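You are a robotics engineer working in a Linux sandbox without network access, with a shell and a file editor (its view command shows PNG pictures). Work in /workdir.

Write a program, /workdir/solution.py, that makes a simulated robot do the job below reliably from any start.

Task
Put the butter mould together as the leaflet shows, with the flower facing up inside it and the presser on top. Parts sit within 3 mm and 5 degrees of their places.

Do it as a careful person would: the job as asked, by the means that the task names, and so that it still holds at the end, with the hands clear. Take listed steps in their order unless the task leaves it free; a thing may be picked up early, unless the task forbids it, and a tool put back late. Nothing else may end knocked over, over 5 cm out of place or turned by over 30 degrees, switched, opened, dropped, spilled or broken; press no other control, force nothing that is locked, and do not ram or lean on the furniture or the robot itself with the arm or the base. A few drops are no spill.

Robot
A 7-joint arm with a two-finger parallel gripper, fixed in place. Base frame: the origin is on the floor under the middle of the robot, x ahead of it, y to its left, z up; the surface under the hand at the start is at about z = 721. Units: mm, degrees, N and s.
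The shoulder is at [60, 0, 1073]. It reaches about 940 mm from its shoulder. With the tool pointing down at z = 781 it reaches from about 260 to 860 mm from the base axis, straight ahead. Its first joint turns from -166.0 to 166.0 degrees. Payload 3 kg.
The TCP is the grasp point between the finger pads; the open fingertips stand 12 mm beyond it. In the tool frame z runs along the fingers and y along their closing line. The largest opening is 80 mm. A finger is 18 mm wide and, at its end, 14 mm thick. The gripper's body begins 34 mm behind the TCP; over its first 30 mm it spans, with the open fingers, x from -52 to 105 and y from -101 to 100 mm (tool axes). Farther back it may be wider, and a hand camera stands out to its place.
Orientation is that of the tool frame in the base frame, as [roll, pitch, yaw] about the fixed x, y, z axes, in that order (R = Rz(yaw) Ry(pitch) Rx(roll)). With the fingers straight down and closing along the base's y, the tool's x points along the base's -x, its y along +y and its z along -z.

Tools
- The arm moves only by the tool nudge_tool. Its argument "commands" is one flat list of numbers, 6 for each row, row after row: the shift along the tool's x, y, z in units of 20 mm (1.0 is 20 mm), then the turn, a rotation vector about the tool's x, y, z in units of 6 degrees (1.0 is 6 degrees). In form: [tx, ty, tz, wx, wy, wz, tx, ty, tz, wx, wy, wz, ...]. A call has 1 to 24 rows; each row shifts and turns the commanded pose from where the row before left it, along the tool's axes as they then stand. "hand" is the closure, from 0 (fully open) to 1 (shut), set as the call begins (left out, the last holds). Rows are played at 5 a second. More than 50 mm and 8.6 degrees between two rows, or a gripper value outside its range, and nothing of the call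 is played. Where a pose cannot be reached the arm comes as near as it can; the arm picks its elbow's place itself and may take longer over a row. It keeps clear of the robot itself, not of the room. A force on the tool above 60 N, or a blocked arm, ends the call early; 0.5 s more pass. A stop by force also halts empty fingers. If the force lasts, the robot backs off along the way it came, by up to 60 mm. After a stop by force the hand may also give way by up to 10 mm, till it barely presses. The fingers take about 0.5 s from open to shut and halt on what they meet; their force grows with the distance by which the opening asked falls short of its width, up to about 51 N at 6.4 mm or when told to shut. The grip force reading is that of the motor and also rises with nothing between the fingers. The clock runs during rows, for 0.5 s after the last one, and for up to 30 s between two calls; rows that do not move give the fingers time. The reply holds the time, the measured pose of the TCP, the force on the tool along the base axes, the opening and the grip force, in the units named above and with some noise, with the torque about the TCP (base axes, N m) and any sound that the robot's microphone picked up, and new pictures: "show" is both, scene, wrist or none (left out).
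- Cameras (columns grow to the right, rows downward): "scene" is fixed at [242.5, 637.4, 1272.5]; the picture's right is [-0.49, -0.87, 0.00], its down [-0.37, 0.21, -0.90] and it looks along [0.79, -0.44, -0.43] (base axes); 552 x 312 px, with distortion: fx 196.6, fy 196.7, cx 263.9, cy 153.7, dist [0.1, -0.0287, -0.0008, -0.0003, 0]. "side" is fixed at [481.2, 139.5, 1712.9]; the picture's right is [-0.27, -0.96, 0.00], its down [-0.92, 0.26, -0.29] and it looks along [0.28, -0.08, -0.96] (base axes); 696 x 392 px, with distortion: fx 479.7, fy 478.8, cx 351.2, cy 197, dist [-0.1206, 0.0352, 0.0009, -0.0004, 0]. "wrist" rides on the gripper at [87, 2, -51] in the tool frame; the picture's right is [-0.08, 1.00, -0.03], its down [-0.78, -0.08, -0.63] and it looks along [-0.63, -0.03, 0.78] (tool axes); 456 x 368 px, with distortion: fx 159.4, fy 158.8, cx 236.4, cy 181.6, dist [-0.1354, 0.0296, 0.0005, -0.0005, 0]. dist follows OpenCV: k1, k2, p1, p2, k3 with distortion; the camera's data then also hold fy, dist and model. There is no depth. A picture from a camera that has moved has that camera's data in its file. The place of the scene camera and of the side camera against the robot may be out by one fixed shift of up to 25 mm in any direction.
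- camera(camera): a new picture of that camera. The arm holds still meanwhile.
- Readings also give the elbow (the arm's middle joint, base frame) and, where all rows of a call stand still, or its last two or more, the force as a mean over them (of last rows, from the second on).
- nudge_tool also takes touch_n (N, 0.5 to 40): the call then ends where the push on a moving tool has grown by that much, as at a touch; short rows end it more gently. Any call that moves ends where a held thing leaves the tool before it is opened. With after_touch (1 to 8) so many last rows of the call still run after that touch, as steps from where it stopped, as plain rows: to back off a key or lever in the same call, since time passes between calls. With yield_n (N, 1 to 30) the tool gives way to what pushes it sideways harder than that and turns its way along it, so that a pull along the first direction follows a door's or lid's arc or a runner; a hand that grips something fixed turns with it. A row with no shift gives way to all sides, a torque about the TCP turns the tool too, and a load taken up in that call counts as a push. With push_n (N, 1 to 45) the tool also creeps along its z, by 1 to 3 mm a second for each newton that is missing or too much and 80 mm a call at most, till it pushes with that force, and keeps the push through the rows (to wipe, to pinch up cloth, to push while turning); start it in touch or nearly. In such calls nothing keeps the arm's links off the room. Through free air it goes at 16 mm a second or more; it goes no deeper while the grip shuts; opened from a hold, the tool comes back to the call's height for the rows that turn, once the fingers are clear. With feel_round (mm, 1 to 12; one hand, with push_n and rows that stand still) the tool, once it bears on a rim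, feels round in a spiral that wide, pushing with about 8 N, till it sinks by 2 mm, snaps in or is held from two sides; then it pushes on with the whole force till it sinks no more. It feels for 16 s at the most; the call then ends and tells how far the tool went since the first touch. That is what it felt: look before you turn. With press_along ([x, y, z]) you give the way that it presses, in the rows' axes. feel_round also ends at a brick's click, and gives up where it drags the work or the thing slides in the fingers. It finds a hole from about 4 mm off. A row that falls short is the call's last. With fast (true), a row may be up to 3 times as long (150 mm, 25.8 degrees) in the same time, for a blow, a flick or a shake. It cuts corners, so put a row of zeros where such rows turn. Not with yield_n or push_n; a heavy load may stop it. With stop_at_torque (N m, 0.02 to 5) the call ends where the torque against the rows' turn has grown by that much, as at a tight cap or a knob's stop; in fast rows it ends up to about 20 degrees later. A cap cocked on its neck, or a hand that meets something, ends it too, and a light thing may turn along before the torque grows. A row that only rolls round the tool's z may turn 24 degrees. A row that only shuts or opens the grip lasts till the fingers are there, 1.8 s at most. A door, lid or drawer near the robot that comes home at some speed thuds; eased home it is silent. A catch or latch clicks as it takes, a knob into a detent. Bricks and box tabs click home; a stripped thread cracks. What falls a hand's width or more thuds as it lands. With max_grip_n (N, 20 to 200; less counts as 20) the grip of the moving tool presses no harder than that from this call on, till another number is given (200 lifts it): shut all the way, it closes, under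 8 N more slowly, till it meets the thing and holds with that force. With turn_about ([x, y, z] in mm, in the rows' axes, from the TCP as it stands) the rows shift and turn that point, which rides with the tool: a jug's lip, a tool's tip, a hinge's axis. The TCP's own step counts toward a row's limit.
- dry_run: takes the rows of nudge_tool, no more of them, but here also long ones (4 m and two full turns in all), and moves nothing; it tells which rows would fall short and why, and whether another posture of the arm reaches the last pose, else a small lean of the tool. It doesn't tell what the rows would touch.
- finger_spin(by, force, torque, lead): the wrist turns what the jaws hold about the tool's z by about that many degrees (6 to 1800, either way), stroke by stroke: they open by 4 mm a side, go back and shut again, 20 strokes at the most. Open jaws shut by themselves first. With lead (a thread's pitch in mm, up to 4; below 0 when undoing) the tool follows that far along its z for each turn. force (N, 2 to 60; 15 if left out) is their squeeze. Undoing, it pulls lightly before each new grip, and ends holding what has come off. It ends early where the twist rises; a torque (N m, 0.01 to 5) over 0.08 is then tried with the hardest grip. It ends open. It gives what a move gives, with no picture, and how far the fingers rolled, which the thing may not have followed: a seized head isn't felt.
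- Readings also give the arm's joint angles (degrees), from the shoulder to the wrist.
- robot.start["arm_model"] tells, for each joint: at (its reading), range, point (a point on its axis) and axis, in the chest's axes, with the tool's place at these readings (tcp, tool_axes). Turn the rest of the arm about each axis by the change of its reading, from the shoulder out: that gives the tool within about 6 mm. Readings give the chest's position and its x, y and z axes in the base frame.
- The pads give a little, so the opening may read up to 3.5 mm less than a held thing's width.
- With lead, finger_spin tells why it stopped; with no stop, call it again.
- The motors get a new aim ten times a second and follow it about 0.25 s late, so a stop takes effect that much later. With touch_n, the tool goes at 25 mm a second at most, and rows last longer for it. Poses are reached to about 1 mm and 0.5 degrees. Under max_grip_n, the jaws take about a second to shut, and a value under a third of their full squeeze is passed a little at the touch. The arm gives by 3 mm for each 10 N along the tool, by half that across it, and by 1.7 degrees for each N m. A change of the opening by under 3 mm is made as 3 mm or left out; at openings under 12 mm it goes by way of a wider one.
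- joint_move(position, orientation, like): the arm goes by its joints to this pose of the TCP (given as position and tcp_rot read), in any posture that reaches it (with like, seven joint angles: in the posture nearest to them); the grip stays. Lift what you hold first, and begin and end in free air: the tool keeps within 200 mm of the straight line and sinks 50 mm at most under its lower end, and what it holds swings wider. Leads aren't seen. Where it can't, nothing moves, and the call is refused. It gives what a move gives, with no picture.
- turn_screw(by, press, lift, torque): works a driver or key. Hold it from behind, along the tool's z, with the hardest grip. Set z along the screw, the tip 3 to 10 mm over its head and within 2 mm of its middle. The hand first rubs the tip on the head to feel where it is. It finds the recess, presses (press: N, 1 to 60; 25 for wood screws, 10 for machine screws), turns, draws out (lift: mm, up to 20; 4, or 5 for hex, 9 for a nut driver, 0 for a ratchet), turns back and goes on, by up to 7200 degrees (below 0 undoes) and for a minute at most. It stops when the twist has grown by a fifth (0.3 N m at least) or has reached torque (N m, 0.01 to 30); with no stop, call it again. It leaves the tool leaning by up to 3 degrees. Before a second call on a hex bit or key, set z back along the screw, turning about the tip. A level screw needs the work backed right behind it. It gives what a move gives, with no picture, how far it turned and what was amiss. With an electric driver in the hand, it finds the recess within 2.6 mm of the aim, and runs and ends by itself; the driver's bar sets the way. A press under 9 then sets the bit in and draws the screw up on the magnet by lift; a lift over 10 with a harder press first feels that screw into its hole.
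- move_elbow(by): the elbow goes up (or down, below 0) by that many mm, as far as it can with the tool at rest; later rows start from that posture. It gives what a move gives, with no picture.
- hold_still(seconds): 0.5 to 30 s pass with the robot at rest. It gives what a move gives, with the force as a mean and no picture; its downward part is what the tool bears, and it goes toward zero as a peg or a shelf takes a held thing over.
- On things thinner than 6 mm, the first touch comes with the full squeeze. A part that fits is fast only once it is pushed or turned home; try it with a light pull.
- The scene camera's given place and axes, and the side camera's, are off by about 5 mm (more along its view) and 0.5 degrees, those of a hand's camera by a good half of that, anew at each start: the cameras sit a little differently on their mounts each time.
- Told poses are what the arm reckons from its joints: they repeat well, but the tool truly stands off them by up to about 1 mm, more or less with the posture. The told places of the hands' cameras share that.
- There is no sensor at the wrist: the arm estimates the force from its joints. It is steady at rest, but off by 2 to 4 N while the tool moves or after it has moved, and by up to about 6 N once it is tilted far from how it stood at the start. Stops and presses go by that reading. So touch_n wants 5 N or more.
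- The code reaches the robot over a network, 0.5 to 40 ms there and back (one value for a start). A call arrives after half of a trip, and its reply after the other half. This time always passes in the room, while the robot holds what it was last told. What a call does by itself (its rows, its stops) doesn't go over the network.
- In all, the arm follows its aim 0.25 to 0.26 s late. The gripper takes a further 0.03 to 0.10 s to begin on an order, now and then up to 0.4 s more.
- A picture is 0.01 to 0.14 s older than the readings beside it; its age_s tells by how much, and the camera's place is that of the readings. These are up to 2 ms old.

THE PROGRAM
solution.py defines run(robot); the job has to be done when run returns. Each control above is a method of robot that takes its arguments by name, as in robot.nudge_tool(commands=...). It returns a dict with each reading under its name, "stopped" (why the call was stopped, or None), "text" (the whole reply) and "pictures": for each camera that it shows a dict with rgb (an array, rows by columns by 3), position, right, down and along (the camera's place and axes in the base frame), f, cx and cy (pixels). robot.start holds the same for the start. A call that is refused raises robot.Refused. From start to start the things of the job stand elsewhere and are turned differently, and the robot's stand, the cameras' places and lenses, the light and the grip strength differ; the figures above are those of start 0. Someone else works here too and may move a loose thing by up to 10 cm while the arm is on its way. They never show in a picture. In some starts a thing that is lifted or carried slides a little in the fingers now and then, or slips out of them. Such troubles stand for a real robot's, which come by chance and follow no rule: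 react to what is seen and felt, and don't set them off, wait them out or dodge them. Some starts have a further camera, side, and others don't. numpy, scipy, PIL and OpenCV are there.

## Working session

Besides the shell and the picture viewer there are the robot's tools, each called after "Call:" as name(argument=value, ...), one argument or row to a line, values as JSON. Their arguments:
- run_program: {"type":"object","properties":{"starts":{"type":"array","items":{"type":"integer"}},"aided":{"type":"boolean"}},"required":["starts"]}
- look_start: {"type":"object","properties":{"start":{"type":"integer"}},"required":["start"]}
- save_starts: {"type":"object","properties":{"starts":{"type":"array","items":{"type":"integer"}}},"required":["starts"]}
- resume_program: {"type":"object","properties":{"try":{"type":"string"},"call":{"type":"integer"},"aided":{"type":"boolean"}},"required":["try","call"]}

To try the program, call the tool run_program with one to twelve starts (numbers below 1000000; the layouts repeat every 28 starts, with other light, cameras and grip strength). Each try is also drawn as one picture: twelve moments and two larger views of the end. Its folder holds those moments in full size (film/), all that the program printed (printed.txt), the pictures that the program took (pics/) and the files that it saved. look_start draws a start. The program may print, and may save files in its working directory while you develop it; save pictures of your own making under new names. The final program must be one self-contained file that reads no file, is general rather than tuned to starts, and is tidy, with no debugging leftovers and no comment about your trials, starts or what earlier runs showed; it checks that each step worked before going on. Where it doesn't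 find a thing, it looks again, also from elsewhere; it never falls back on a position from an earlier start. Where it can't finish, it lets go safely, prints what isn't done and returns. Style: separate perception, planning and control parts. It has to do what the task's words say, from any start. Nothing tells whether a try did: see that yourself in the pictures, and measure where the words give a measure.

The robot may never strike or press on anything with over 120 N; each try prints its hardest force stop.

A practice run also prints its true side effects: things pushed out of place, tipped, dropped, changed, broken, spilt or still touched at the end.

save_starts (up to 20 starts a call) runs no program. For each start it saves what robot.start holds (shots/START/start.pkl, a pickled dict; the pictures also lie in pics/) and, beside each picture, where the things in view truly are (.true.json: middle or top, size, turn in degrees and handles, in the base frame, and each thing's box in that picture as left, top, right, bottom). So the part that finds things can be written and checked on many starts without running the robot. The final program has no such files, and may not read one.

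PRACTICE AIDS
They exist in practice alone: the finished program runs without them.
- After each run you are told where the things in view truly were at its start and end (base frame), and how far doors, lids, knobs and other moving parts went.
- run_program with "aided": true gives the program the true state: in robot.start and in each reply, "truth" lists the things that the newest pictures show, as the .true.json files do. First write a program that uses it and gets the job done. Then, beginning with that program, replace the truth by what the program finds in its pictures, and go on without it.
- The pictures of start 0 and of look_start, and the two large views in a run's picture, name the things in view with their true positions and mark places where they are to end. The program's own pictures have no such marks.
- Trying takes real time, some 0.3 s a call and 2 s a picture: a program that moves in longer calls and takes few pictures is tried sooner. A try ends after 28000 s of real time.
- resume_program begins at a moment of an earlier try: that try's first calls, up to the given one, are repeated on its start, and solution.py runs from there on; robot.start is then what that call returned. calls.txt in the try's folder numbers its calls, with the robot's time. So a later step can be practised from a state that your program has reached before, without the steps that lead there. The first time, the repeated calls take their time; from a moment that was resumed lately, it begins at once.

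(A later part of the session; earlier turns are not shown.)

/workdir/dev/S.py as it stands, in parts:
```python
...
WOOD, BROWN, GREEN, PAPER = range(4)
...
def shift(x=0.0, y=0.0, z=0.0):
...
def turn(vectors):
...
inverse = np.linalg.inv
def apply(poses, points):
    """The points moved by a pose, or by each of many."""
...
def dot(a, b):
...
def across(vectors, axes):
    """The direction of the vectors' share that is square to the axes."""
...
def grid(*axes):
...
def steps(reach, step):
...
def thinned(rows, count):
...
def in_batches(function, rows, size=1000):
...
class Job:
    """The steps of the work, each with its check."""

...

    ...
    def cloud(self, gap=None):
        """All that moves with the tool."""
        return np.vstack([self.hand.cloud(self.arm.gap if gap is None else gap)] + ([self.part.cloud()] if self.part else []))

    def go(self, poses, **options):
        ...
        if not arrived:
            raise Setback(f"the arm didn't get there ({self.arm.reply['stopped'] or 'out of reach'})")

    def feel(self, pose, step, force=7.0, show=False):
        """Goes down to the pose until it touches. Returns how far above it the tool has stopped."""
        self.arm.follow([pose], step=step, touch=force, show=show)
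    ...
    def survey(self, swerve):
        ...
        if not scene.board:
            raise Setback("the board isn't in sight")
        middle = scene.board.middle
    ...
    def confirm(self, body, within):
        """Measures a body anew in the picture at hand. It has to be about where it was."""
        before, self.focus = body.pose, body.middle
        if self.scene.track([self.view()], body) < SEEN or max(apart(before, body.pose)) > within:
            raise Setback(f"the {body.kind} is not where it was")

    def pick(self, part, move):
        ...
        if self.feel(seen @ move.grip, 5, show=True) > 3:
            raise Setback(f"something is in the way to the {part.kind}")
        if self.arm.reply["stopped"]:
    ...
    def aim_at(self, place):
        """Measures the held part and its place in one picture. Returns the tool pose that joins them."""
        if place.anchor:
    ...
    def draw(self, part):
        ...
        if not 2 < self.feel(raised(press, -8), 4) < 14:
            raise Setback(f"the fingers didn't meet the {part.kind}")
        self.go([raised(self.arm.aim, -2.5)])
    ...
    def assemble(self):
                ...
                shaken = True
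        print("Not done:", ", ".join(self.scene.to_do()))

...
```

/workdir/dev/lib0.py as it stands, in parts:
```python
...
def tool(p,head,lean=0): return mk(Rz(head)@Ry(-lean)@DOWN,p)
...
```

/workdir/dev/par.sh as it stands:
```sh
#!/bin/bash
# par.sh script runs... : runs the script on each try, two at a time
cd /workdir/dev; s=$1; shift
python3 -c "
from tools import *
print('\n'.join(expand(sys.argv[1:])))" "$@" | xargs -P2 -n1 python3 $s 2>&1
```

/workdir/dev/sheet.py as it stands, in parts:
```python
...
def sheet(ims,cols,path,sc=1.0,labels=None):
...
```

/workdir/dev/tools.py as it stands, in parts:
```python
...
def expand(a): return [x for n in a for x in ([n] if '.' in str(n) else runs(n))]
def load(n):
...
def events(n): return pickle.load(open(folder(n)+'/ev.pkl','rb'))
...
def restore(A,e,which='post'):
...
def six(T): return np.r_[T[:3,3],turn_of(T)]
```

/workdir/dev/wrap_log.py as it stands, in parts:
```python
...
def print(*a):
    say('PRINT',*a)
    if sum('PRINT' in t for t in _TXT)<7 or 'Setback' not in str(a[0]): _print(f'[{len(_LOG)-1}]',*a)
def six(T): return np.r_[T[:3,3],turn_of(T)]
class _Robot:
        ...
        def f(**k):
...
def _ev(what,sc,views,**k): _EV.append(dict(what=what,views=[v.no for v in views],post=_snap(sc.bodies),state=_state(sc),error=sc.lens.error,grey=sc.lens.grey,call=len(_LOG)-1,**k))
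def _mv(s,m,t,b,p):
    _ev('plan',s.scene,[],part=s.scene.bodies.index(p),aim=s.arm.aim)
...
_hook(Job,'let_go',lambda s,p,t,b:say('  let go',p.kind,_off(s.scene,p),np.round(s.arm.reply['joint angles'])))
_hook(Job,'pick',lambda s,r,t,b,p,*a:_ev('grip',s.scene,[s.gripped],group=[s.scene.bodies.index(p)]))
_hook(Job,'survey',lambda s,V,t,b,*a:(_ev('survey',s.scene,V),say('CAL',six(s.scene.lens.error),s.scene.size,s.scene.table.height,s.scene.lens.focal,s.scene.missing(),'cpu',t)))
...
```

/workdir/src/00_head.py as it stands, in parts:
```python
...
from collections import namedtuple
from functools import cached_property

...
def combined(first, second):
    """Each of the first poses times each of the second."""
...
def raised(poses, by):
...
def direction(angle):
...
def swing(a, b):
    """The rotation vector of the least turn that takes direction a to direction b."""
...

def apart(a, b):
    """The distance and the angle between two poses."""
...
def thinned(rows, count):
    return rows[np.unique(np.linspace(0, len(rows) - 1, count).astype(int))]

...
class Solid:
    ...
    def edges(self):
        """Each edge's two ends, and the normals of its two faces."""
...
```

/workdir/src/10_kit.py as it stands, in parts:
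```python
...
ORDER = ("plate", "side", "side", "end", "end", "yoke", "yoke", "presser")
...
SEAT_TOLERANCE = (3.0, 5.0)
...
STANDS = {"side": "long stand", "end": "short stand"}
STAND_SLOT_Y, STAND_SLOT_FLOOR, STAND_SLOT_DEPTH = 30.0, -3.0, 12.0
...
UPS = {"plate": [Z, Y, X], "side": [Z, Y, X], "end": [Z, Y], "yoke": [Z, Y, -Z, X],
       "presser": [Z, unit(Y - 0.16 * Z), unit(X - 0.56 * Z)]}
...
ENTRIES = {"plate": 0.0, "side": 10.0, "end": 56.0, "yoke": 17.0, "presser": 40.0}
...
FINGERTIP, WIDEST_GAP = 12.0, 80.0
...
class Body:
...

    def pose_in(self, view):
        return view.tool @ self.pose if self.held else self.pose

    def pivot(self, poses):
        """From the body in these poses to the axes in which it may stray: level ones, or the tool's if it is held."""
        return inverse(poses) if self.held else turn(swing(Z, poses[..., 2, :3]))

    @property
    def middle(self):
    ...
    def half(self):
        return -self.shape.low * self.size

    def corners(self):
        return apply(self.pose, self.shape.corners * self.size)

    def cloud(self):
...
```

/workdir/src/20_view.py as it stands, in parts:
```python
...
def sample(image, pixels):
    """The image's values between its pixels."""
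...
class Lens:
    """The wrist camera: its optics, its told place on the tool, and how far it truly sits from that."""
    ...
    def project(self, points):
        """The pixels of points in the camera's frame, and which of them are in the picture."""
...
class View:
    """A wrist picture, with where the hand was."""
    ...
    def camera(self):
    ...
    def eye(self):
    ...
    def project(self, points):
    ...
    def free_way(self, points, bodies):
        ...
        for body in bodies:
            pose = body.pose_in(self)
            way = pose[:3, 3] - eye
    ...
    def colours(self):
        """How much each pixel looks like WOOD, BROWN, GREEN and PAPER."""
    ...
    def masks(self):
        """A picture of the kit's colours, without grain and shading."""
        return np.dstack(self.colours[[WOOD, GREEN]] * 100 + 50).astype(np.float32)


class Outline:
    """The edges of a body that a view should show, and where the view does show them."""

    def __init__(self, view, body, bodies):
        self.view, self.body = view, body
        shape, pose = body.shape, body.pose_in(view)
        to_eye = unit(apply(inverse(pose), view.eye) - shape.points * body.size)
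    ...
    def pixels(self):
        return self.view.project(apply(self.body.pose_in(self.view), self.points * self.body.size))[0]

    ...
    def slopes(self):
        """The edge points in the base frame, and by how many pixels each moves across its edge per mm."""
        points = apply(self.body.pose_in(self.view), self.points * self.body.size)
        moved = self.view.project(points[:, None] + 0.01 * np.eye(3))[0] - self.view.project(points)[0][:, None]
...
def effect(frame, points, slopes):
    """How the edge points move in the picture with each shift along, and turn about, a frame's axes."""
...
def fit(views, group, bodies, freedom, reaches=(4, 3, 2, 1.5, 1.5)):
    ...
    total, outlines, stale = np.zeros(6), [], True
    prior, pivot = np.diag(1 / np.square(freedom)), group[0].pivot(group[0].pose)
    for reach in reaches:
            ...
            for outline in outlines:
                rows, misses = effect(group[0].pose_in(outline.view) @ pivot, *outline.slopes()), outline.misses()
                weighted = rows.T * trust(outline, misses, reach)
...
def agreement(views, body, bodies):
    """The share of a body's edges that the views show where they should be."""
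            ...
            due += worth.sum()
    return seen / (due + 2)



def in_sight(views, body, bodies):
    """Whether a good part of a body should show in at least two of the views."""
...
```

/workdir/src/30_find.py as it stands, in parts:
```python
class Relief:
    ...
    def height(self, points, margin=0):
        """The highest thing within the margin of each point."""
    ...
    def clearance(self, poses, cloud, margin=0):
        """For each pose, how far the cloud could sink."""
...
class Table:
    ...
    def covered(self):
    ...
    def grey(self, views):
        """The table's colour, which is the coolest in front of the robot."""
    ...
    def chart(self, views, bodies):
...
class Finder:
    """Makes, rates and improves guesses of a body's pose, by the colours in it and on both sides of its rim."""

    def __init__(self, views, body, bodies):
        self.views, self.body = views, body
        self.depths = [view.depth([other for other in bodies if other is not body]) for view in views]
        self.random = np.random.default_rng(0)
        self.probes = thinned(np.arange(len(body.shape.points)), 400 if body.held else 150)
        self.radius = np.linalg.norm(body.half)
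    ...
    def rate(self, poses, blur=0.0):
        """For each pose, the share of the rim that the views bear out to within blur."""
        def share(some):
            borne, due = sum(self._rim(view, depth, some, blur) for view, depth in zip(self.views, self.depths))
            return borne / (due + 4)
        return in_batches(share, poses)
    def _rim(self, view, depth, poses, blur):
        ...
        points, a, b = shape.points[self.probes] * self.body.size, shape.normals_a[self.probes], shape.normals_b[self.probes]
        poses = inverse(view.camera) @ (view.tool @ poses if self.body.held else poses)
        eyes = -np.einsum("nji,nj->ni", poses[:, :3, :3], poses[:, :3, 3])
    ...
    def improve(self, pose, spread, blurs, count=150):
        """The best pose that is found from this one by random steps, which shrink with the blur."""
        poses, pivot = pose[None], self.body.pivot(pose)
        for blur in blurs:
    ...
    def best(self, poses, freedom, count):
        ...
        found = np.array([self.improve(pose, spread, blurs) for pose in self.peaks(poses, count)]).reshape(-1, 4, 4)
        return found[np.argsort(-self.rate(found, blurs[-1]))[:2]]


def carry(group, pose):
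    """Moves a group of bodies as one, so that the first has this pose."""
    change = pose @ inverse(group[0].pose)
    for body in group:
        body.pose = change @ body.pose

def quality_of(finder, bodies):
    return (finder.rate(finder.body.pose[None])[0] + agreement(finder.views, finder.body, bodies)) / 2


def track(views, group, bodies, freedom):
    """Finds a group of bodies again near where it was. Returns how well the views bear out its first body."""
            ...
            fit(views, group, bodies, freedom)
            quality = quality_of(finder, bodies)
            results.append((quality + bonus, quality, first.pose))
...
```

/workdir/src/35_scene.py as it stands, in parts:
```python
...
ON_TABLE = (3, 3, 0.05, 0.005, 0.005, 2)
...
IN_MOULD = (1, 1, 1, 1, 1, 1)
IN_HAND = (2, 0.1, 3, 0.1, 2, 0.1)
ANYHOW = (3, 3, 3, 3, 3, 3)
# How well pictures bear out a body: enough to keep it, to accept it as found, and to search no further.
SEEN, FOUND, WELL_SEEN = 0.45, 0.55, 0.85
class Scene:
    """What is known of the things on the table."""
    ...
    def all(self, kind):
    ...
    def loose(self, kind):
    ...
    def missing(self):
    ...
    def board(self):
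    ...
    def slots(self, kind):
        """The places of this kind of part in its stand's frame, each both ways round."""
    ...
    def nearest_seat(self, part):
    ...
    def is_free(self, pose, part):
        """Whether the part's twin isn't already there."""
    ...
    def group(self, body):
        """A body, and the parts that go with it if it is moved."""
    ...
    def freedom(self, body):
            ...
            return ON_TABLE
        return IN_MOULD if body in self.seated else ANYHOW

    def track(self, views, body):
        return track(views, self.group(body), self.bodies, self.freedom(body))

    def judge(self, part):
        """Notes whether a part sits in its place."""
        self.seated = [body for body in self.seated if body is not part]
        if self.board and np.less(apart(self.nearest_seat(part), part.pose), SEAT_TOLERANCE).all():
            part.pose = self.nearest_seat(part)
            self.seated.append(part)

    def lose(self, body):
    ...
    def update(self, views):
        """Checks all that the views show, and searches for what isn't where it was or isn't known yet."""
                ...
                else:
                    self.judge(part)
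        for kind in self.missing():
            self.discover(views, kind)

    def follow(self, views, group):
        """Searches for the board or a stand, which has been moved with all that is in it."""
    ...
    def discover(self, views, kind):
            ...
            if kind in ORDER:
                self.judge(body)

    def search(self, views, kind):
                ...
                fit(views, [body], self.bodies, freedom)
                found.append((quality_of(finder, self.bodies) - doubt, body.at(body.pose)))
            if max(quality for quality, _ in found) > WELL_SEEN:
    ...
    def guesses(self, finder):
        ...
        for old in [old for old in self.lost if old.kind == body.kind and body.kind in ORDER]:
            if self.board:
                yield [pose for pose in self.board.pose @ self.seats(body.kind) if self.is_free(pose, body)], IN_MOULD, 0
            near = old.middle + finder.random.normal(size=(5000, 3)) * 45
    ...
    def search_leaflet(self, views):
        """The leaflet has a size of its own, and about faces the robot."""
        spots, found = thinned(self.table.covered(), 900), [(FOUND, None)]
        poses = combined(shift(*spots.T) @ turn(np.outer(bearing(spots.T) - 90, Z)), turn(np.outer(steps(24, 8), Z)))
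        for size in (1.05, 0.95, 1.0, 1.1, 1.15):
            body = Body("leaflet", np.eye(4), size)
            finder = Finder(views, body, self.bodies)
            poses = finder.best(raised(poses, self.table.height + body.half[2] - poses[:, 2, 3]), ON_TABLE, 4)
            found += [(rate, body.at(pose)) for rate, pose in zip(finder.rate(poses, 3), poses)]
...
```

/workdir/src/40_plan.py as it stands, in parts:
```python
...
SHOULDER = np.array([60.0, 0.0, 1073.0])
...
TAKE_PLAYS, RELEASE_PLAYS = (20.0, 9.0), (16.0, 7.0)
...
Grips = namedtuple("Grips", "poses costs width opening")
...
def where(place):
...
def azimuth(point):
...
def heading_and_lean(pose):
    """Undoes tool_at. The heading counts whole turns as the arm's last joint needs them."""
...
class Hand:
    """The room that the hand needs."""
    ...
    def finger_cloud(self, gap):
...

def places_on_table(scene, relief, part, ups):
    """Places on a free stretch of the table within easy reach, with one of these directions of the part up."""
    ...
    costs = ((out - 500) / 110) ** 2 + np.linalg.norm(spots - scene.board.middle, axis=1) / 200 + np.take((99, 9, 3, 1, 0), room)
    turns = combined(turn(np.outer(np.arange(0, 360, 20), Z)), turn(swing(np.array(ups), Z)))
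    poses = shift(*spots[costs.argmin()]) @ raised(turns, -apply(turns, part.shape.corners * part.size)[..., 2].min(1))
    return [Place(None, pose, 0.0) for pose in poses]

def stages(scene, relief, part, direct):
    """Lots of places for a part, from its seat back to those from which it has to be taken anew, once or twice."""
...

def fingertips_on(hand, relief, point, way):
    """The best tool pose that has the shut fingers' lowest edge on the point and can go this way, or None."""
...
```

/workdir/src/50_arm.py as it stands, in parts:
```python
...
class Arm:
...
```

```bash
cd /workdir && python3 - <<'E'
import re
p='src/20_view.py';s=open(p).read()
s=s.replace('''        return np.dstack(self.colours[[WOOD, GREEN]] * 100 + 50).astype(np.float32)
''','''        return np.dstack(self.colours[[WOOD, GREEN]] * 100 + 50).astype(np.float32)

    @cached_property
    def grain(self):
        """At each pixel, the way in which it gets brighter."""
        slope = np.dstack(np.gradient(cv2.GaussianBlur(np.log(self.rgb.mean(2) + 10), (0, 0), 0.7)))
        return slope / np.sqrt(dot(slope, slope) + 0.02 ** 2)[..., None]
''')
s=s.replace("return seen / (due + 2)\n\n\n\n","return seen / (due + 2)\n\n\n")
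open(p,'w').write(s)
p='src/30_find.py';s=open(p).read()
s+='''

def slide_between(before, after, part, bodies):
    """How a held part has slid in the tool frame between two views, told by its grain. None if it hasn't."""
    lens, depth = before.lens, before.depth([part])
    own = depth < before.depth([body for body in bodies if body is not part])
    inside = np.argwhere(cv2.erode(own.astype(np.uint8), np.ones((5, 5)), borderValue=0))
    if len(inside) < 100:
        return None
    at = tuple(thinned(inside, 2000).T)
    points, grain = apply(lens.mount, lens.rays[at] * depth[at][:, None]), before.grain[at]
    down = across(-before.tool[2, :3] - after.tool[2, :3], Y)

    def slides(rows):
        """The poses for rows of a drop, a drift and a swing about the pads."""
        return shift(*(rows[:, :2] @ [down, np.cross(Y, down)] + 4 * Z).T) @ turn(rows[:, 2:] * Y) @ shift(z=-4)

    def likeness(rows):
        seen = sample(after.grain, lens.project(apply(inverse(lens.mount) @ slides(rows), points))[0])
        match = dot(seen, grain).sum(1) / np.sqrt(dot(seen, seen).sum(1) * dot(grain, grain).sum() + 1e-9)
        return match - np.abs(rows) @ (0.003, 0.01, 0.003)

    best = np.zeros(3)
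    for rows in (grid(np.arange(-3, 22), [0], steps(30, 1.5)), grid(steps(1.5, 0.5), steps(2, 0.5), steps(2, 0.5))):
        scores = in_batches(likeness, best + rows, 100)
        best = best + rows[scores.argmax()]
    return slides(best[None])[0] if scores.max() > likeness(np.zeros((1, 3)))[0] + 0.07 else None
'''
open(p,'w').write(s)
E
cd dev; cat > h3.py <<'E'
from tools import *
import time
for n in expand(sys.argv[1:]):
    A,E=load(n),events(n);out=[];cnt=0;t0=time.time()
    for j,e in enumerate(E[:-2]):
        if e['what']!='grip': continue
        for e1 in E[j+1:j+3]:
            if e1['what']!='track': break
            e1=dict(e1);e1['grey']=None
            V,B=restore(A,e1);h=[b for b in B if b.held]
            if not h: break
            h=h[0];ref=View(A[e['views'][0]],V[0].lens);T=slide_between(ref,V[0],h,B);cnt+=1
            if T is not None: out.append(f"{h.kind}:{e1['views'][0]} {six(T)[[0,2,4]].round(1)}")
    print(n,cnt,round(time.time()-t0),*out,flush=True)
E
timeout 560 ./par.sh h3.py 6 7 8 9.15
```

```text
6.0 0 0
7.1 16 4 yoke:119 [-1.5  5.5 -0.5] yoke:120 [ 0.   3.5 -0.5]
7.3 16 5 plate:31 [0.8 1.9 1. ] plate:32 [0.8 1.9 1. ]
7.4 16 4 yoke:120 [ 1.3 -3.3 -1. ] yoke:121 [ 1.4 -3.8  0.5]
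7.5 16 5
7.9 10 3
7.7 16 4
8.8 16 4
8.10 16 5
8.11 16 5
8.12 16 5 side:47 [-0.5  0.   0.5] yoke:100 [-0.  2. -5.]
8.13 16 5 plate:20 [ 0.2  1.  -4.5] plate:21 [ 0.2  1.  -4. ]
8.15 0 0
8.14 16 5
8.16 16 5
8.17 16 5
8.18 16 5
8.19 16 5
9.15 14 4 yoke:108 [ 0.1  4.5 -1. ] yoke:109 [ 0.1  4.5 -1. ]
```

```bash
cd /workdir/dev; python3 slide.py 7.4 8.12 8.13 2>&1 | cut -c1-200 | grep "7.4 yoke\|12 side\|12 yoke\|13 plate"; grep -h "MOVE plate" ../runs/008_start13/say.txt | cut -c1-200; python3 - <<'E'
from tools import *
ims=[];lab=[]
for n,c in (('7.4',120),('8.13',20),('8.12',100),('7.1',119)):
    A,E=load(n),events(n);g=[e['views'][0] for e in E if e['what']=='grip' and e['views'][0]<c][-1]
    for i in (g,c): ims.append(A[i]['pictures']['wrist']['rgb']);lab.append(f'{n}:{i}');print(n,i,A[i]['pictures']['wrist'].get('age_s'),A[i]['ft_force'],A[i]['wrist_torque'])
sheet(ims,4,'/workdir/v/a.png',1.0,lab)
E
```

```text
7.4 yoke 11.8 98:[ 0.4  0.4 -0.2]t1
7.4 yoke 11.8 117:[ 0.2  0.4 -0.2]t1
8.12 side 11.3 31:[-0.2  0.5 -0.8]t0
8.12 side 11.3 44:[ 0.8  0.2 -0.8]t0
8.12 yoke 12.3 84:[ 0.2  0.6 -0.8]t1
8.12 yoke 13.3 97:[-0.8  3.4 -0.8]t2 99:[-0.1  3.  -0.6]t12 117:[-1.1  2.5 -0.5]t10
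8.13 plate 45.4 18:[-1.4 -0.1  0.4]t0 20:[-0.2 -0.4 -2.5]t4 22:[-0.7  0.5 -1.8]t2 23:[-0.4  0.5 -0.5]t0
[13 None] MOVE plate at [ 778. -282.  719.] grip [25.58  0.    7.47] lean 5.00 5.00 roll 0.00 open 66.02 post [702.   6.  56.  80.] [495.   2.  29.  -9.] to board cpu 0.34
7.4 117 0.026 [0.1, 0.4, 0.9] [0.19, 0.07, 0.02]
7.4 120 0.028 [0.1, -1.1, -0.1] [0.16, 0.12, 0.17]
8.13 18 0.09 [-0.8, -1.0, -0.1] [0.33, -0.07, -0.06]
8.13 20 0.084 [-1.4, -1.0, -0.4] [0.21, -0.14, -0.13]
8.12 97 0.046 [0.7, -0.2, 0.7] [-0.1, -0.04, 0.01]
8.12 100 0.042 [0.3, 0.8, 0.7] [0.04, -0.04, -0.02]
7.1 117 0.035 [-0.6, 0.2, 2.7] [-0.23, -0.17, -0.04]
7.1 119 0.02 [-0.2, -0.1, 1.4] [-0.16, 0.07, 0.0]
```

View /workdir/v/a.png

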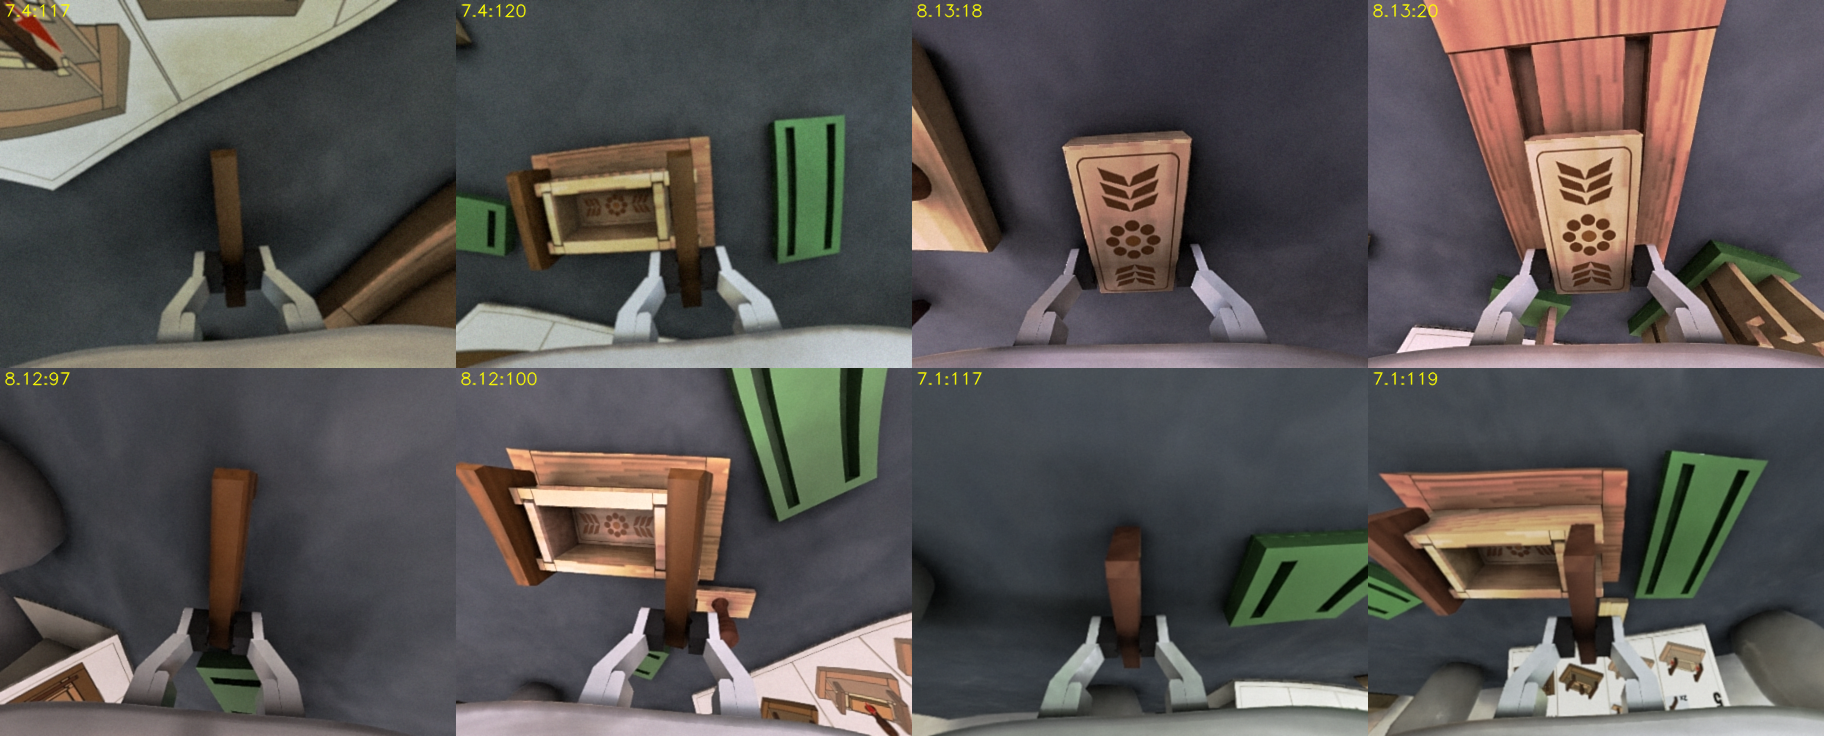

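```bash
cd /workdir/dev; cat > h3.py <<'E'
from tools import *
import time,inspect
src=inspect.getsource(S.slide_between)
src=src[:src.rindex('    return')]+"    return best,scores.max()-likeness(np.zeros((1,3)))[0],scores.max()\n"
src=src.replace('np.arange(-3, 22)','np.arange(0, 22)').replace('return None','return 0,0,0')
F=[]
for k in (1,3,5):
    d=dict(S.__dict__);exec(src.replace('(5, 5)',f'({k},{k})'),d);F.append(d['slide_between'])
for n in expand(sys.argv[1:]):
    A,E=load(n),events(n);out=[];cnt=0;t0=time.time()
    for j,e in enumerate(E[:-2]):
        if e['what']!='grip': continue
        for e1 in E[j+1:j+3]:
            if e1['what']!='track': break
            e1=dict(e1);e1['grey']=None
            V,B=restore(A,e1);h=[b for b in B if b.held]
            if not h: break
            h=h[0];ref=View(A[e['views'][0]],V[0].lens);R=[f(ref,V[0],h,B) for f in F]
            if max(r[1] for r in R)>.035: print(n,h.kind,e1['views'][0],*[f'| {r[0]} {r[1]:.2f} {r[2]:.2f}' for r in R],flush=True)
E
timeout 560 ./par.sh h3.py 7 8 9.15
```

```text
7.3 plate 31 | [1.5 1.  0.5] 0.24 0.50 | [1.5 1.5 1. ] 0.30 0.49 | [1.5 1.5 1. ] 0.30 0.51
7.3 plate 32 | [ 1.5  1.  -1. ] 0.24 0.48 | [2. 1. 0.] 0.29 0.48 | [1.5 1.5 1. ] 0.30 0.51
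7.1 yoke 119 | [ 4.  -0.5 -0.5] 0.21 0.52 | [ 5.5 -1.5 -0.5] 0.25 0.58 | [ 5.5 -1.5 -0.5] 0.33 0.67
7.1 yoke 120 | [ 4.5 -1.  -1. ] 0.35 0.68 | [ 4.  -0.5 -0.5] 0.36 0.75 | [ 3.5  0.  -0.5] 0.33 0.78
7.4 side 34 | [-1.5  0.5 -1. ] 0.05 0.59 | [-1.5  0.5 -1. ] 0.05 0.58 | [-1.  1.  0.] 0.06 0.57
7.4 side 35 | [-1.5  0.5 -1. ] 0.03 0.64 | [-1.  1.  0.] 0.05 0.63 | [-1.  1.  0.] 0.06 0.59
7.4 side 49 | [-1.5  0.5 -1. ] 0.03 0.55 | [-1.5  0.5 -1. ] 0.04 0.53 | [-1.5  0.5 -1. ] 0.05 0.52
7.4 side 50 | [-1.   0.5 -0.5] 0.04 0.59 | [-1.5  0.5 -1. ] 0.04 0.57 | [-1.5  0.5 -1. ] 0.06 0.55
7.4 yoke 100 | [ 1.5 -0.5  0. ] 0.03 0.41 | [ 1.5 -0.5  0. ] 0.03 0.44 | [ 2.  -0.5  0.5] 0.04 0.46
7.4 yoke 120 | [-1.5 -1.  -1. ] 0.08 0.41 | [-1.5  0.  -5.5] 0.09 0.35 | [  2.    1.  -19.5] 0.09 0.24
7.4 yoke 121 | [ 0.   0.  -3.5] 0.03 0.39 | [-1.  0. -7.] 0.07 0.34 | [ -0.5   0.  -11.5] 0.12 0.26
7.7 yoke 86 | [ 1. -1. -4.] 0.03 0.65 | [ 1.  -1.  -4.5] 0.04 0.71 | [ 0.5 -1.  -3.5] 0.03 0.75
7.7 yoke 87 | [ 1.  -1.  -4.5] 0.04 0.69 | [ 1.  -1.  -4.5] 0.04 0.75 | [ 0.  -1.  -3.5] 0.02 0.78
8.8 end 74 | [  9.   0. -31.] 0.05 0.39 | [  9.   0. -31.] 0.03 0.40 | [ 0.  0. -1.] 0.02 0.41
8.10 yoke 110 | [ 1.5 -0.5 -0.5] 0.04 0.49 | [ 1.5 -0.5 -0.5] 0.04 0.57 | [ 0.   0.  -0.5] 0.01 0.62
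8.12 side 47 | [-0.5 -0.5  0. ] 0.08 0.54 | [-0.5 -0.5  0. ] 0.11 0.51 | [ 0.  -0.5  0.5] 0.13 0.50
8.12 yoke 100 | [ 3.  0. -4.] 0.11 0.39 | [ 2.5  0.  -4.5] 0.09 0.39 | [ 2.  0. -5.] 0.09 0.38
8.13 plate 20 | [ 1.   0.  -4.5] 0.75 0.84 | [ 1.   0.  -4.5] 0.76 0.84 | [ 1.   0.  -4.5] 0.75 0.83
8.13 plate 21 | [ 1.  0. -4.] 0.67 0.84 | [ 1.  0. -4.] 0.71 0.84 | [ 1.  0. -4.] 0.71 0.83
8.13 yoke 89 | [ 1.5 -0.5 -0.5] 0.02 0.51 | [ 1.5 -0.5 -0.5] 0.02 0.52 | [ 2.5 -1.  -1. ] 0.04 0.55
8.14 end 74 | [1. 0. 2.] 0.04 0.63 | [1. 0. 2.] 0.04 0.63 | [0.5 0.  1. ] 0.02 0.62
9.15 yoke 108 | [ 4.5  0.  -1. ] 0.24 0.38 | [ 4.5  0.  -1. ] 0.27 0.45 | [ 4.5  0.  -1. ] 0.30 0.54
9.15 yoke 109 | [ 4.5  0.  -0.5] 0.27 0.49 | [ 4.5  0.  -0.5] 0.28 0.54 | [ 4.5  0.  -1. ] 0.32 0.60
```

```bash
cd /workdir && python3 - <<'E'
def sub(p,*pairs):
    s=open(p).read()
    for a,b in pairs:
        assert s.count(a)==1,(p,a,s.count(a))
        s=s.replace(a,b)
    open(p,'w').write(s)
open('dev/sub.py','w').write('''def sub(p,*pairs):
    p='/workdir/'+p;s=open(p).read()
    for a,b in pairs:
        assert s.count(a)==1,(p,a,s.count(a))
        s=s.replace(a,b)
    open(p,'w').write(s)
def between(p,a,b,new):
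    p='/workdir/'+p;s=open(p).read();assert s.count(a)==1,(a,s.count(a));i=s.index(a);j=s.index(b,i+1) if b else len(s)
    open(p,'w').write(s[:i]+new+s[j:])
''')
sub('src/30_find.py',('np.arange(-3, 22)','np.arange(22)'),('[0] + 0.07 else','[0] + 0.16 else'),
 ('''            return borne / (due + 4)''','''            return borne / (due + self.least_rim)'''),
 ('''    def __init__(self, views, body, bodies):
        self.views, self.body = views, body
''','''    def __init__(self, views, body, bodies, least_rim=4):
        self.views, self.body, self.bodies, self.least_rim = views, body, bodies, least_rim
'''),
 ("thinned(np.arange(len(body.shape.points)), 400 if body.held else 150)","thinned(np.arange(len(body.shape.points)), 150)"),
 ("inverse(view.camera) @ (view.tool @ poses if self.body.held else poses)","inverse(view.camera) @ poses"),
 ('''        return found[np.argsort(-self.rate(found, blurs[-1]))[:2]]
''','''        return found[np.argsort(-self.rate(found, blurs[-1]))[:2]]

    def quality(self, pose):
        """How well the views bear out the body in this pose, by its colours and its edges."""
        others = [other for other in self.bodies if other is not self.body]
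        return (self.rate(pose[None])[0] + agreement(self.views, self.body.at(pose), others)) / 2
'''),
 ('''def quality_of(finder, bodies):
    return (finder.rate(finder.body.pose[None])[0] + agreement(finder.views, finder.body, bodies)) / 2


''',''),
 ("quality = quality_of(finder, bodies)","quality = finder.quality(first.pose)"),
 ("poses, pivot = pose[None], self.body.pivot(pose)","poses, pivot = pose[None], levelling(pose)"))
sub('src/20_view.py',("group[0].pivot(group[0].pose)","levelling(group[0].pose)"),
 ("shape, pose = body.shape, body.pose_in(view)","shape, pose = body.shape, body.pose"),
 ("self.view.project(apply(self.body.pose_in(self.view), self.points","self.view.project(apply(self.body.pose, self.points"),
 ("points = apply(self.body.pose_in(self.view), self.points","points = apply(self.body.pose, self.points"),
 ("effect(group[0].pose_in(outline.view) @ pivot,","effect(group[0].pose @ pivot,"),
 ("pose = body.pose_in(self)","pose = self.tool @ body.pose if body.held else body.pose"))
sub('src/10_kit.py',('''    def pose_in(self, view):
        return view.tool @ self.pose if self.held else self.pose

    def pivot(self, poses):
        """From the body in these poses to the axes in which it may stray: level ones, or the tool's if it is held."""
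        return inverse(poses) if self.held else turn(swing(Z, poses[..., 2, :3]))

''',''),("* self.size\n\n\n\ndef lacking","* self.size\n\n\ndef lacking"))
sub('src/00_head.py',('''def apart(a, b):''','''def levelling(pose):
    """The least turn within a pose that stands its z upright."""
    return turn(swing(Z, pose[2, :3]))


def apart(a, b):'''))
sub('src/35_scene.py',("IN_HAND = (2, 0.1, 3, 0.1, 2, 0.1)\n",""),
 ('''    def judge(self, part):
        """Notes whether a part sits in its place."""
        self.seated = [body for body in self.seated if body is not part]
        if self.board and np.less(apart(self.nearest_seat(part), part.pose), SEAT_TOLERANCE).all():
            part.pose = self.nearest_seat(part)
            self.seated.append(part)
''','''    def misfit(self, part):
        """How many times the tolerance a part is off its nearest seat."""
        return np.divide(apart(self.nearest_seat(part), part.pose), SEAT_TOLERANCE).max() if self.board else np.inf

    def judge(self, views, part):
        """Notes whether a part sits in its place: as it was measured, or as the views bear that out just as well."""
        self.seated = [body for body in self.seated if body is not part]
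        if self.misfit(part) < 3:
            finder, seat = Finder(views, part, self.bodies), self.nearest_seat(part)
            if self.misfit(part) < 0.7 or finder.quality(seat) > finder.quality(part.pose) - 0.1:
                part.pose = seat
                self.seated.append(part)
'''),
 ("return IN_MOULD if body in self.seated else ANYHOW","return IN_MOULD if body.kind in ORDER and self.misfit(body) < 1 else ANYHOW"),
 ("                    self.judge(part)\n        for kind","                    self.judge(views, part)\n        for kind"),
 ("self.judge(body)","self.judge(views, body)"),
 ("quality_of(finder, self.bodies) - doubt","finder.quality(body.pose) - doubt"),
 ('''            if self.board:
                yield [pose for pose in self.board.pose''','''            if self.freedom(old) == ON_TABLE:
                yield [old.pose] if self.is_free(old.pose, body) else [], ON_TABLE, 0
            if self.board:
                yield [pose for pose in self.board.pose'''),
 ('''        """The leaflet has a size of its own, and about faces the robot."""
        spots, found = thinned(self.table.covered(), 900), [(FOUND, None)]
''','''        """The leaflet has a size of its own, stands well back and about faces the robot."""
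        spots, found = self.table.covered(), [(0.4, None)]
        spots = thinned(spots[np.linalg.norm(spots[:, :2], axis=1) > 500], 900)
'''),
 ('''            finder = Finder(views, body, self.bodies)
            poses = finder.best(raised''','''            finder = Finder(views, body, self.bodies, least_rim=60)
            poses = finder.best(raised'''))
sub('src/00_head.py',("return rows[np.unique(np.linspace(0, len(rows) - 1, count).astype(int))]","return rows[np.linspace(0, len(rows) - 1, min(count, len(rows))).astype(int)]"))
import sys;sys.path.insert(0,'dev');from sub import between
between('src/40_plan.py','def stages(','def fingertips_on','''def rests(scene, relief, part):
    """Places where a part can stand upright, out of the way."""
    if part.kind in STANDS:
        return places_in(scene, part, scene.all(STANDS[part.kind]), scene.slots(part.kind), STAND_SLOT_DEPTH)
    return places_on_table(scene, relief, part, [Z])


def stages(scene, relief, part, direct):
    """Lots of places for a part, from its seat back to those from which it has to be taken anew, once or twice."""
    seats = places_in(scene, part, [scene.board], scene.seats(part.kind), ENTRIES[part.kind])
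    if direct:
        yield seats
    yield rests(scene, relief, part)
    if not direct and not part.held:
        yield seats
    for ups in ([X, -X], [Y, -Y], [-Z]) if part.kind != "presser" else [UPS["presser"][1:]]:
        yield places_on_table(scene, relief, part, ups)


''')
sub('src/50_arm.py',('''    def follow(self''','''    def lift_elbow(self):
        """Brings the elbow back up if it has drifted far to one side."""
        if abs(self.reply["joint angles"][2]) > 65:
            self.reply = self.robot.move_elbow(by=150)

    def follow(self'''))
E
cat > src/60_job.py <<'E'

class Job:
    """The steps of the work, each with its check."""

    # How many steps in a row may pass without one more part coming into its seat.
    PATIENCE = 16
    SURVEY_SWERVES = (0, 15, -15, 30, -30)
    # Headings and pitches of the views round a spot.
    ROUND_VIEWS = ((170, 0), (90, 25), (-10, 0), (-80, 25))
    # Attempts to let a part in: how far to the side of its place, and with what push.
    ATTEMPTS = ((0, 0, 7), (0, 0, 10), (0, 0.9, 10), (0, -0.9, 10), (1.5, 0, 12), (-1.5, 0, 12))

    def __init__(self, robot):
        self.arm = Arm(robot)
        self.arm.follow([], show=True)
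        self.scene = Scene(Lens(self.arm.reply))
        self.hand = Hand(self.scene.lens)
        # The held part, its move, and the view and its pose at the grip.
        self.part = self.move = self.gripped = None
        self.focus, self.balked, self.surveys = None, False, 0

    # ---- moving and looking

    def view(self):
        if "wrist" not in (self.arm.reply.get("pictures") or {}):
            self.go([], show=True)
        return View(self.arm.reply, self.scene.lens)

    def cloud(self, gap=None):
        """All that moves with the tool."""
        return np.vstack([self.hand.cloud(self.arm.gap if gap is None else gap)] + ([self.part.cloud()] if self.part else []))

    def go(self, poses, **options):
        arrived = self.arm.follow(poses, **options)
        self.check_grip()
        if not arrived:
            raise Setback(f"the arm didn't get there ({self.arm.reply['stopped'] or 'out of reach'})")

    def feel(self, pose, step, force=7.0, show=False):
        """Goes down to the pose until it touches. Returns how far above it the tool has stopped."""
        self.arm.follow([pose], step=step, touch=force, show=show)
        self.check_grip()
        return (self.arm.pose - pose)[2, 3]

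    def travel(self, goal, gap=None):
        self.go(route(self.scene.relief(), self.cloud(gap), self.arm.aim, goal), gap=gap, show=True)

    def look(self, target, distance, heading, pitch):
        gap = None if self.part else WIDEST_GAP
        self.travel(viewpoint(self.scene.lens, self.scene.relief(), self.cloud(gap), target, distance, heading, pitch), gap)
        return self.view()

    def look_round(self, spot):
        target, distance = np.r_[spot[:2], self.scene.table.height + 20], max(230, self.scene.lens.focal[0])
        forward = heading_and_lean(self.arm.aim)[0] - azimuth(target) > 45
        return [self.look(target, distance, *angles) for angles in self.ROUND_VIEWS[::1 if forward else -1]]

    def look_along(self, azimuths, reach, distance, heading, pitch):
        foot = np.r_[SHOULDER[:2], self.scene.table.height]
        return [self.look(foot + reach * direction(angle), distance, heading, pitch) for angle in azimuths]

    def survey(self):
        """Looks over the whole table, each time from elsewhere, finds the kit, and measures both it and the camera."""
        scene, table = self.scene, self.scene.table
        swerve = self.SURVEY_SWERVES[self.surveys % len(self.SURVEY_SWERVES)]
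        self.surveys, self.focus = self.surveys + 1, None
        views = self.look_along(np.array([-12, 20, 52]) + swerve, 660, 470, swerve, 0)
        if scene.lens.grey is None:
            scene.lens.grey = table.grey(views)
        if not scene.board:
            table.chart(views, scene.bodies)
            table.clutter = np.zeros_like(table.top)
            scene.discover(views, "board")
        if not scene.board:
            raise Setback("the board isn't in sight")
        middle = scene.board.middle
        reach = min(np.linalg.norm((middle - SHOULDER)[:2]) + 70, 720)
        views += self.look_along(azimuth(middle) + np.array([20, 0, -20]) + swerve, reach, 390, 175, 25)
        scene.calibrate(views, [scene.board], (12, 9, 7, 5, 5))
        views += self.look_round(scene.board.middle)
        scene.calibrate(views, [scene.board], (9, 7, 5, 5, 3, 2, 2, 1.5))
        scene.update(views[:6])
        scene.calibrate(views, scene.upright(), (3, 2, 1.5, 1.5))
        table.chart(views, scene.bodies)
        return views

    def confirm(self, body):
        """Measures a body anew in the picture at hand. It has to be about where it was."""
        before, self.focus = body.pose, body.middle
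        if self.scene.track([self.view()], body) < SEEN or max(apart(before, body.pose)) > 8:
            raise Setback(f"the {body.kind} is not where it was")

    # ---- taking and putting

    def check_grip(self):
        if self.part and self.arm.gap < 3:
            part = self.let_go()
            self.scene.lose(part)
            raise Setback(f"the {part.kind} has slipped out of the fingers")

    def let_go(self):
        part, self.part, self.balked = self.part, None, False
        part.pose, part.held = self.arm.pose @ part.pose, False
        self.focus = part.middle
        return part

    def choose_move(self, part, aside=False):
        """The best move in reach that brings a part nearer to its seat, or aside. None if there is none."""
        scene, relief = self.scene, self.scene.relief(part)
        if part.held:
            grips = [Grips(inverse(part.pose)[None], np.zeros(1), self.move.width, self.move.opening)]
            direct = self.move.place.anchor is scene.board and not self.balked
        else:
            grips = list(takes(self.hand, scene.relief(), part.pose, grips_on(self.hand, part)))
            direct = scene.freedom(part) != ANYHOW and part.pose[2, 2] > 0.98
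        if not grips:
            return None
        for places in [rests(scene, relief, part)] if aside else stages(scene, relief, part, direct):
            for move in moves(self.hand, relief, grips, places)[:8]:
                take, cloud = self.arm.aim if part.held else part.pose @ move.grip, self.hand.cloud(move.opening)
                way = route(relief, cloud, self.arm.aim, take) + route(relief, cloud, take, where(move.place) @ move.grip)
                if self.arm.reaches(way):
                    return move
        return None

    def pick(self, part, move):
        self.focus = part.middle
        self.travel(raised(part.pose @ move.grip, 65), move.opening)
        self.confirm(part)
        take = part.pose @ move.grip
        self.go([raised(take, 62)])
        if self.feel(take, 5, show=True) > 3:
            raise Setback(f"something is in the way to the {part.kind}")
        if self.arm.reply["stopped"]:
            self.go([raised(self.arm.aim, 1)], show=True)
        self.confirm(part)
        self.arm.follow([], gap=0, show=True)
        if abs(self.arm.gap - move.width) > 5:
            self.arm.follow([], gap=move.opening)
            raise Setback(f"the fingers didn't get the {part.kind}")
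        off = inverse(self.arm.pose) @ take
        part.pose, part.held = shift(y=-off[1, 3]) @ off @ inverse(move.grip), True
        self.part, self.gripped = part, (self.view(), part.pose)
        self.go([raised(self.arm.aim, 16)], step=6)

    def aim_at(self, place, x=0.0, y=0.0):
        """Measures the held part and its place in one picture. Returns the tool pose that joins them."""
        view, self.part.pose = self.gripped
        self.part.pose = slide_between(view, self.view(), self.part, self.scene.bodies) @ self.part.pose
        if place.anchor:
            self.confirm(place.anchor)
        goal = where(place) @ shift(x, y) @ inverse(self.part.pose)
        if self.scene.relief().clearance(goal[None], self.hand.cloud(self.arm.gap))[0] < -3:
            self.balked = True
            raise Setback(f"the {self.part.kind} has slid too far in the fingers")
        return goal

    def insert(self, place):
        """Lets the held part down until it bears on the floor of its place."""
        self.travel(raised(where(place) @ inverse(self.part.pose), place.entry + 30))
        goal = self.aim_at(place)
        for x, y, push in self.ATTEMPTS:
            self.go([raised(goal, place.entry + 5)], step=10, show=True)
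            goal = self.aim_at(place, x, y)
            self.go([raised(goal, place.entry + 3)], step=3)
            if self.feel(raised(goal, -3), 2.5, push) < 7 or not place.entry:
                return
        self.balked = True
        raise Setback(f"the {self.part.kind} doesn't go in")

    def put(self, place):
        self.insert(place)
        relief, gaps = self.scene.relief(), np.minimum(self.move.width + np.array(RELEASE_PLAYS), WIDEST_GAP)
        roomy = relief.clearance(raised(self.arm.pose[None], 2), self.hand.finger_cloud(gaps[0]), 3)[0] > 1
        part = self.let_go()
        part.pose = where(place)
        self.go([], gap=gaps[0 if roomy else 1])
        self.go([raised(self.arm.aim, 30), raised(self.arm.aim, 70)], step=20, show=True)
        if place.anchor:
            self.confirm(place.anchor)
            part.pose = where(place)
        self.confirm(part)
        self.scene.judge([self.view()], part)
        if place.anchor is self.scene.board and part not in self.scene.seated:
            raise Setback(f"the {part.kind} doesn't seem to sit right")

    def shift_one(self, parts, aside=False):
        """Makes the move of the first of the parts that has one. Returns whether any had."""
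        for part in parts:
            move = self.choose_move(part, aside)
            if move:
                self.move = move
                if not part.held:
                    self.pick(part, move)
                self.put(move.place)
                return True
        return False

    def draw(self, part):
        """Presses on a part with the shut fingers and draws it to where it can be taken. Returns whether there is a way."""
        self.focus, plan = part.middle, drag(self.hand, self.scene, part)
        if plan is None:
            return False
        press, way = plan
        self.travel(raised(press, 50), WIDEST_GAP)
        self.confirm(part)
        self.go([], gap=0)
        if not 2 < self.feel(raised(press, -8), 4) < 14:
            raise Setback(f"the fingers didn't meet the {part.kind}")
        self.go([raised(self.arm.aim, -2.5)])
        self.arm.follow([shift(*way) @ self.arm.aim], step=6)
        part.pose = shift(*way) @ part.pose
        self.go([raised(self.arm.aim, 50)], step=10)
        self.go([], gap=WIDEST_GAP, show=True)
        self.confirm(part)
        return True

    # ---- the whole

    def advance(self, kind):
        """Brings a part of this kind to its seat, or a step nearer to it."""
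        scene = self.scene
        parts = sorted(scene.loose(kind), key=lambda part: (scene.freedom(part) != ANYHOW, np.linalg.norm(part.middle)))
        self.arm.lift_elbow()
        if not (self.shift_one(parts) or self.draw(parts[0]) or self.shift_one(scene.in_way_of(parts[0]), aside=True)):
            raise Setback(f"there is no way to take the {kind}")

    def step(self):
        """Does what is due next. Returns True once a last look has shown the mould complete."""
        scene, to_do = self.scene, self.scene.to_do()
        if not scene.board or (to_do and to_do[0] in scene.missing()):
            self.survey()
        elif self.part:
            if not self.shift_one([self.part]):
                self.set_down()
                raise Setback("there was no place for the part in the hand")
        elif to_do:
            self.advance(to_do[0])
        else:
            scene.update(self.look_round(scene.board.middle))
            return not scene.to_do()
        return False

    def recover(self):
        """Draws back, and finds out how things stand round the spot of the last step."""
        if self.focus is not None:
            self.arm.follow([raised(self.arm.aim, 40)], step=10)
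            self.check_grip()
            self.scene.update(self.look_round(self.focus))

    def set_down(self):
        """Lays the held part on the table just as it hangs."""
        relief = self.scene.relief()
        goal = shift(*free_spot(self.scene, relief) - apply(self.arm.aim, self.part.middle)) @ self.arm.aim
        goal = raised(goal, -relief.clearance(goal[None], self.cloud())[0])
        self.travel(raised(goal, 30))
        self.feel(raised(goal, -3), 2.5)
        self.scene.lose(self.let_go())
        self.go([], gap=self.arm.gap + max(RELEASE_PLAYS))

    def assemble(self):
        fewest, idle, shaken = len(ORDER), 0, False
        while idle < self.PATIENCE:
            try:
                if shaken:
                    self.recover()
                shaken = False
                if self.step():
                    return
            except (Setback, self.arm.robot.Refused) as setback:
                print(f"Looking again, as {setback}.")
                shaken = True
            left = len(self.scene.to_do())
            fewest, idle = (left, 0) if left < fewest else (fewest, idle + 1)
        self.give_up()

    def give_up(self):
        with suppress(Setback, self.arm.robot.Refused):
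            if self.part:
                self.set_down()
            self.go([raised(self.arm.aim, 80)], step=10)
        print("Not done:", ", ".join(self.scene.to_do()) or "the last check")


def run(robot):
    Job(robot).assemble()
E
python3 - <<'E'
import sys;sys.path.insert(0,'/workdir/dev');from sub import *
sub('src/00_head.py',("from functools","from contextlib import suppress\nfrom functools"))
sub('src/30_find.py',("told by its grain. None if it hasn't.","as told by its grain."),("    if len(inside) < 100:\n        return None","    if len(inside) < 100:\n        return np.eye(4)"),("+ 0.16 else None","+ 0.16 else np.eye(4)"))
sub('src/35_scene.py',('''    def track(self, views, body):''','''    def upright(self):
        return [body for body in self.bodies if body.kind != "leaflet" and not body.held and body.pose[2, 2] > 0.99]

    def in_way_of(self, part):
        """The parts round a part that may be set aside for it, those that go in last first."""
        later = ORDER[ORDER.index(part.kind):]
        near = [body for body in self.bodies if body is not part and body.kind in later and body.distance(part.cloud()).min() < 90]
        return sorted(near, key=lambda body: -later.index(body.kind) if body in self.seated else apart(body.pose, part.pose)[0])

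    def calibrate(self, views, bodies, reaches):
        calibrate(views, bodies, reaches)
        self.table.height = bodies[0].corners()[:, 2].min()

    def track(self, views, body):'''))
between('src/40_plan.py','def places_on_table(','    turns = combined(turn(np.outer(np.arange(0, 360, 20)','''def free_spot(scene, relief):
    """The middle of a free stretch of the table within easy reach."""
    spots = scene.table.spots(70)[::3]
    room = sum(relief.height(spots, margin) < scene.table.height + 1 for margin in (70, 100, 135, 180))
    out = np.linalg.norm((spots - SHOULDER)[:, :2], axis=1)
    off = np.linalg.norm(spots - (scene.board.middle if scene.board else spots), axis=1)
    return spots[np.argmin(((out - 500) / 110) ** 2 + off / 200 + np.take((99, 9, 3, 1, 0), room))]


def places_on_table(scene, relief, part, ups):
    """Places on the table, with one of these directions of the part up."""
''')
sub('src/40_plan.py',("shift(*spots[costs.argmin()])","shift(*free_spot(scene, relief))"))
sub('dev/wrap_log.py',("[s.gripped]","[s.gripped[0]]"),("'Setback' not in","'Looking' not in"),("def _mv(s,m,t,b,p):","def _mv(s,m,t,b,p,*a):"))
E
./build.sh log; cat dev/leaf.py
```

```text
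1777 solution.py
from tools import *
ims=[];lab=[]
for n in expand(sys.argv[1:]):
    A,E=load(n),events(n);e=[e for e in E if e['what']=='survey'][0]
    V,B=restore(A,e);lens=V[0].lens
    sc=Scene(lens);lens.grey=sc.table.grey(V[:3]);sc.table.chart(V[:3],[])
    L=[b for b in B if b.kind=='leaflet']
    if not L: continue
    L=L[0];L.pose=L.pose@turn(36*X);f=Finder(V[:6],L,B)
    c=((L.middle[:2]-Relief.CORNER)/5).astype(int)
    print(n,L.size,L.middle[2]-L.half[2]-(B[0].middle[2]-B[0].half[2]),'top',sc.table.top[tuple(c)],'tinge',f.tinge(L.middle[None],PAPER),'rate',f.rate(L.pose[None],14),f.rate(L.pose[None],3),agreement(V[:6],L,B))
    for v in (V[1],V[4]):
        ims+=[overlay(v,B,1,[L]),np.dstack([v.colours[WOOD],v.colours[PAPER],v.colours[PAPER]]).__mul__(255).astype(np.uint8)];lab+=[n,n]
sheet(ims[:16],4,'/workdir/v/a.png',.9,lab)
```

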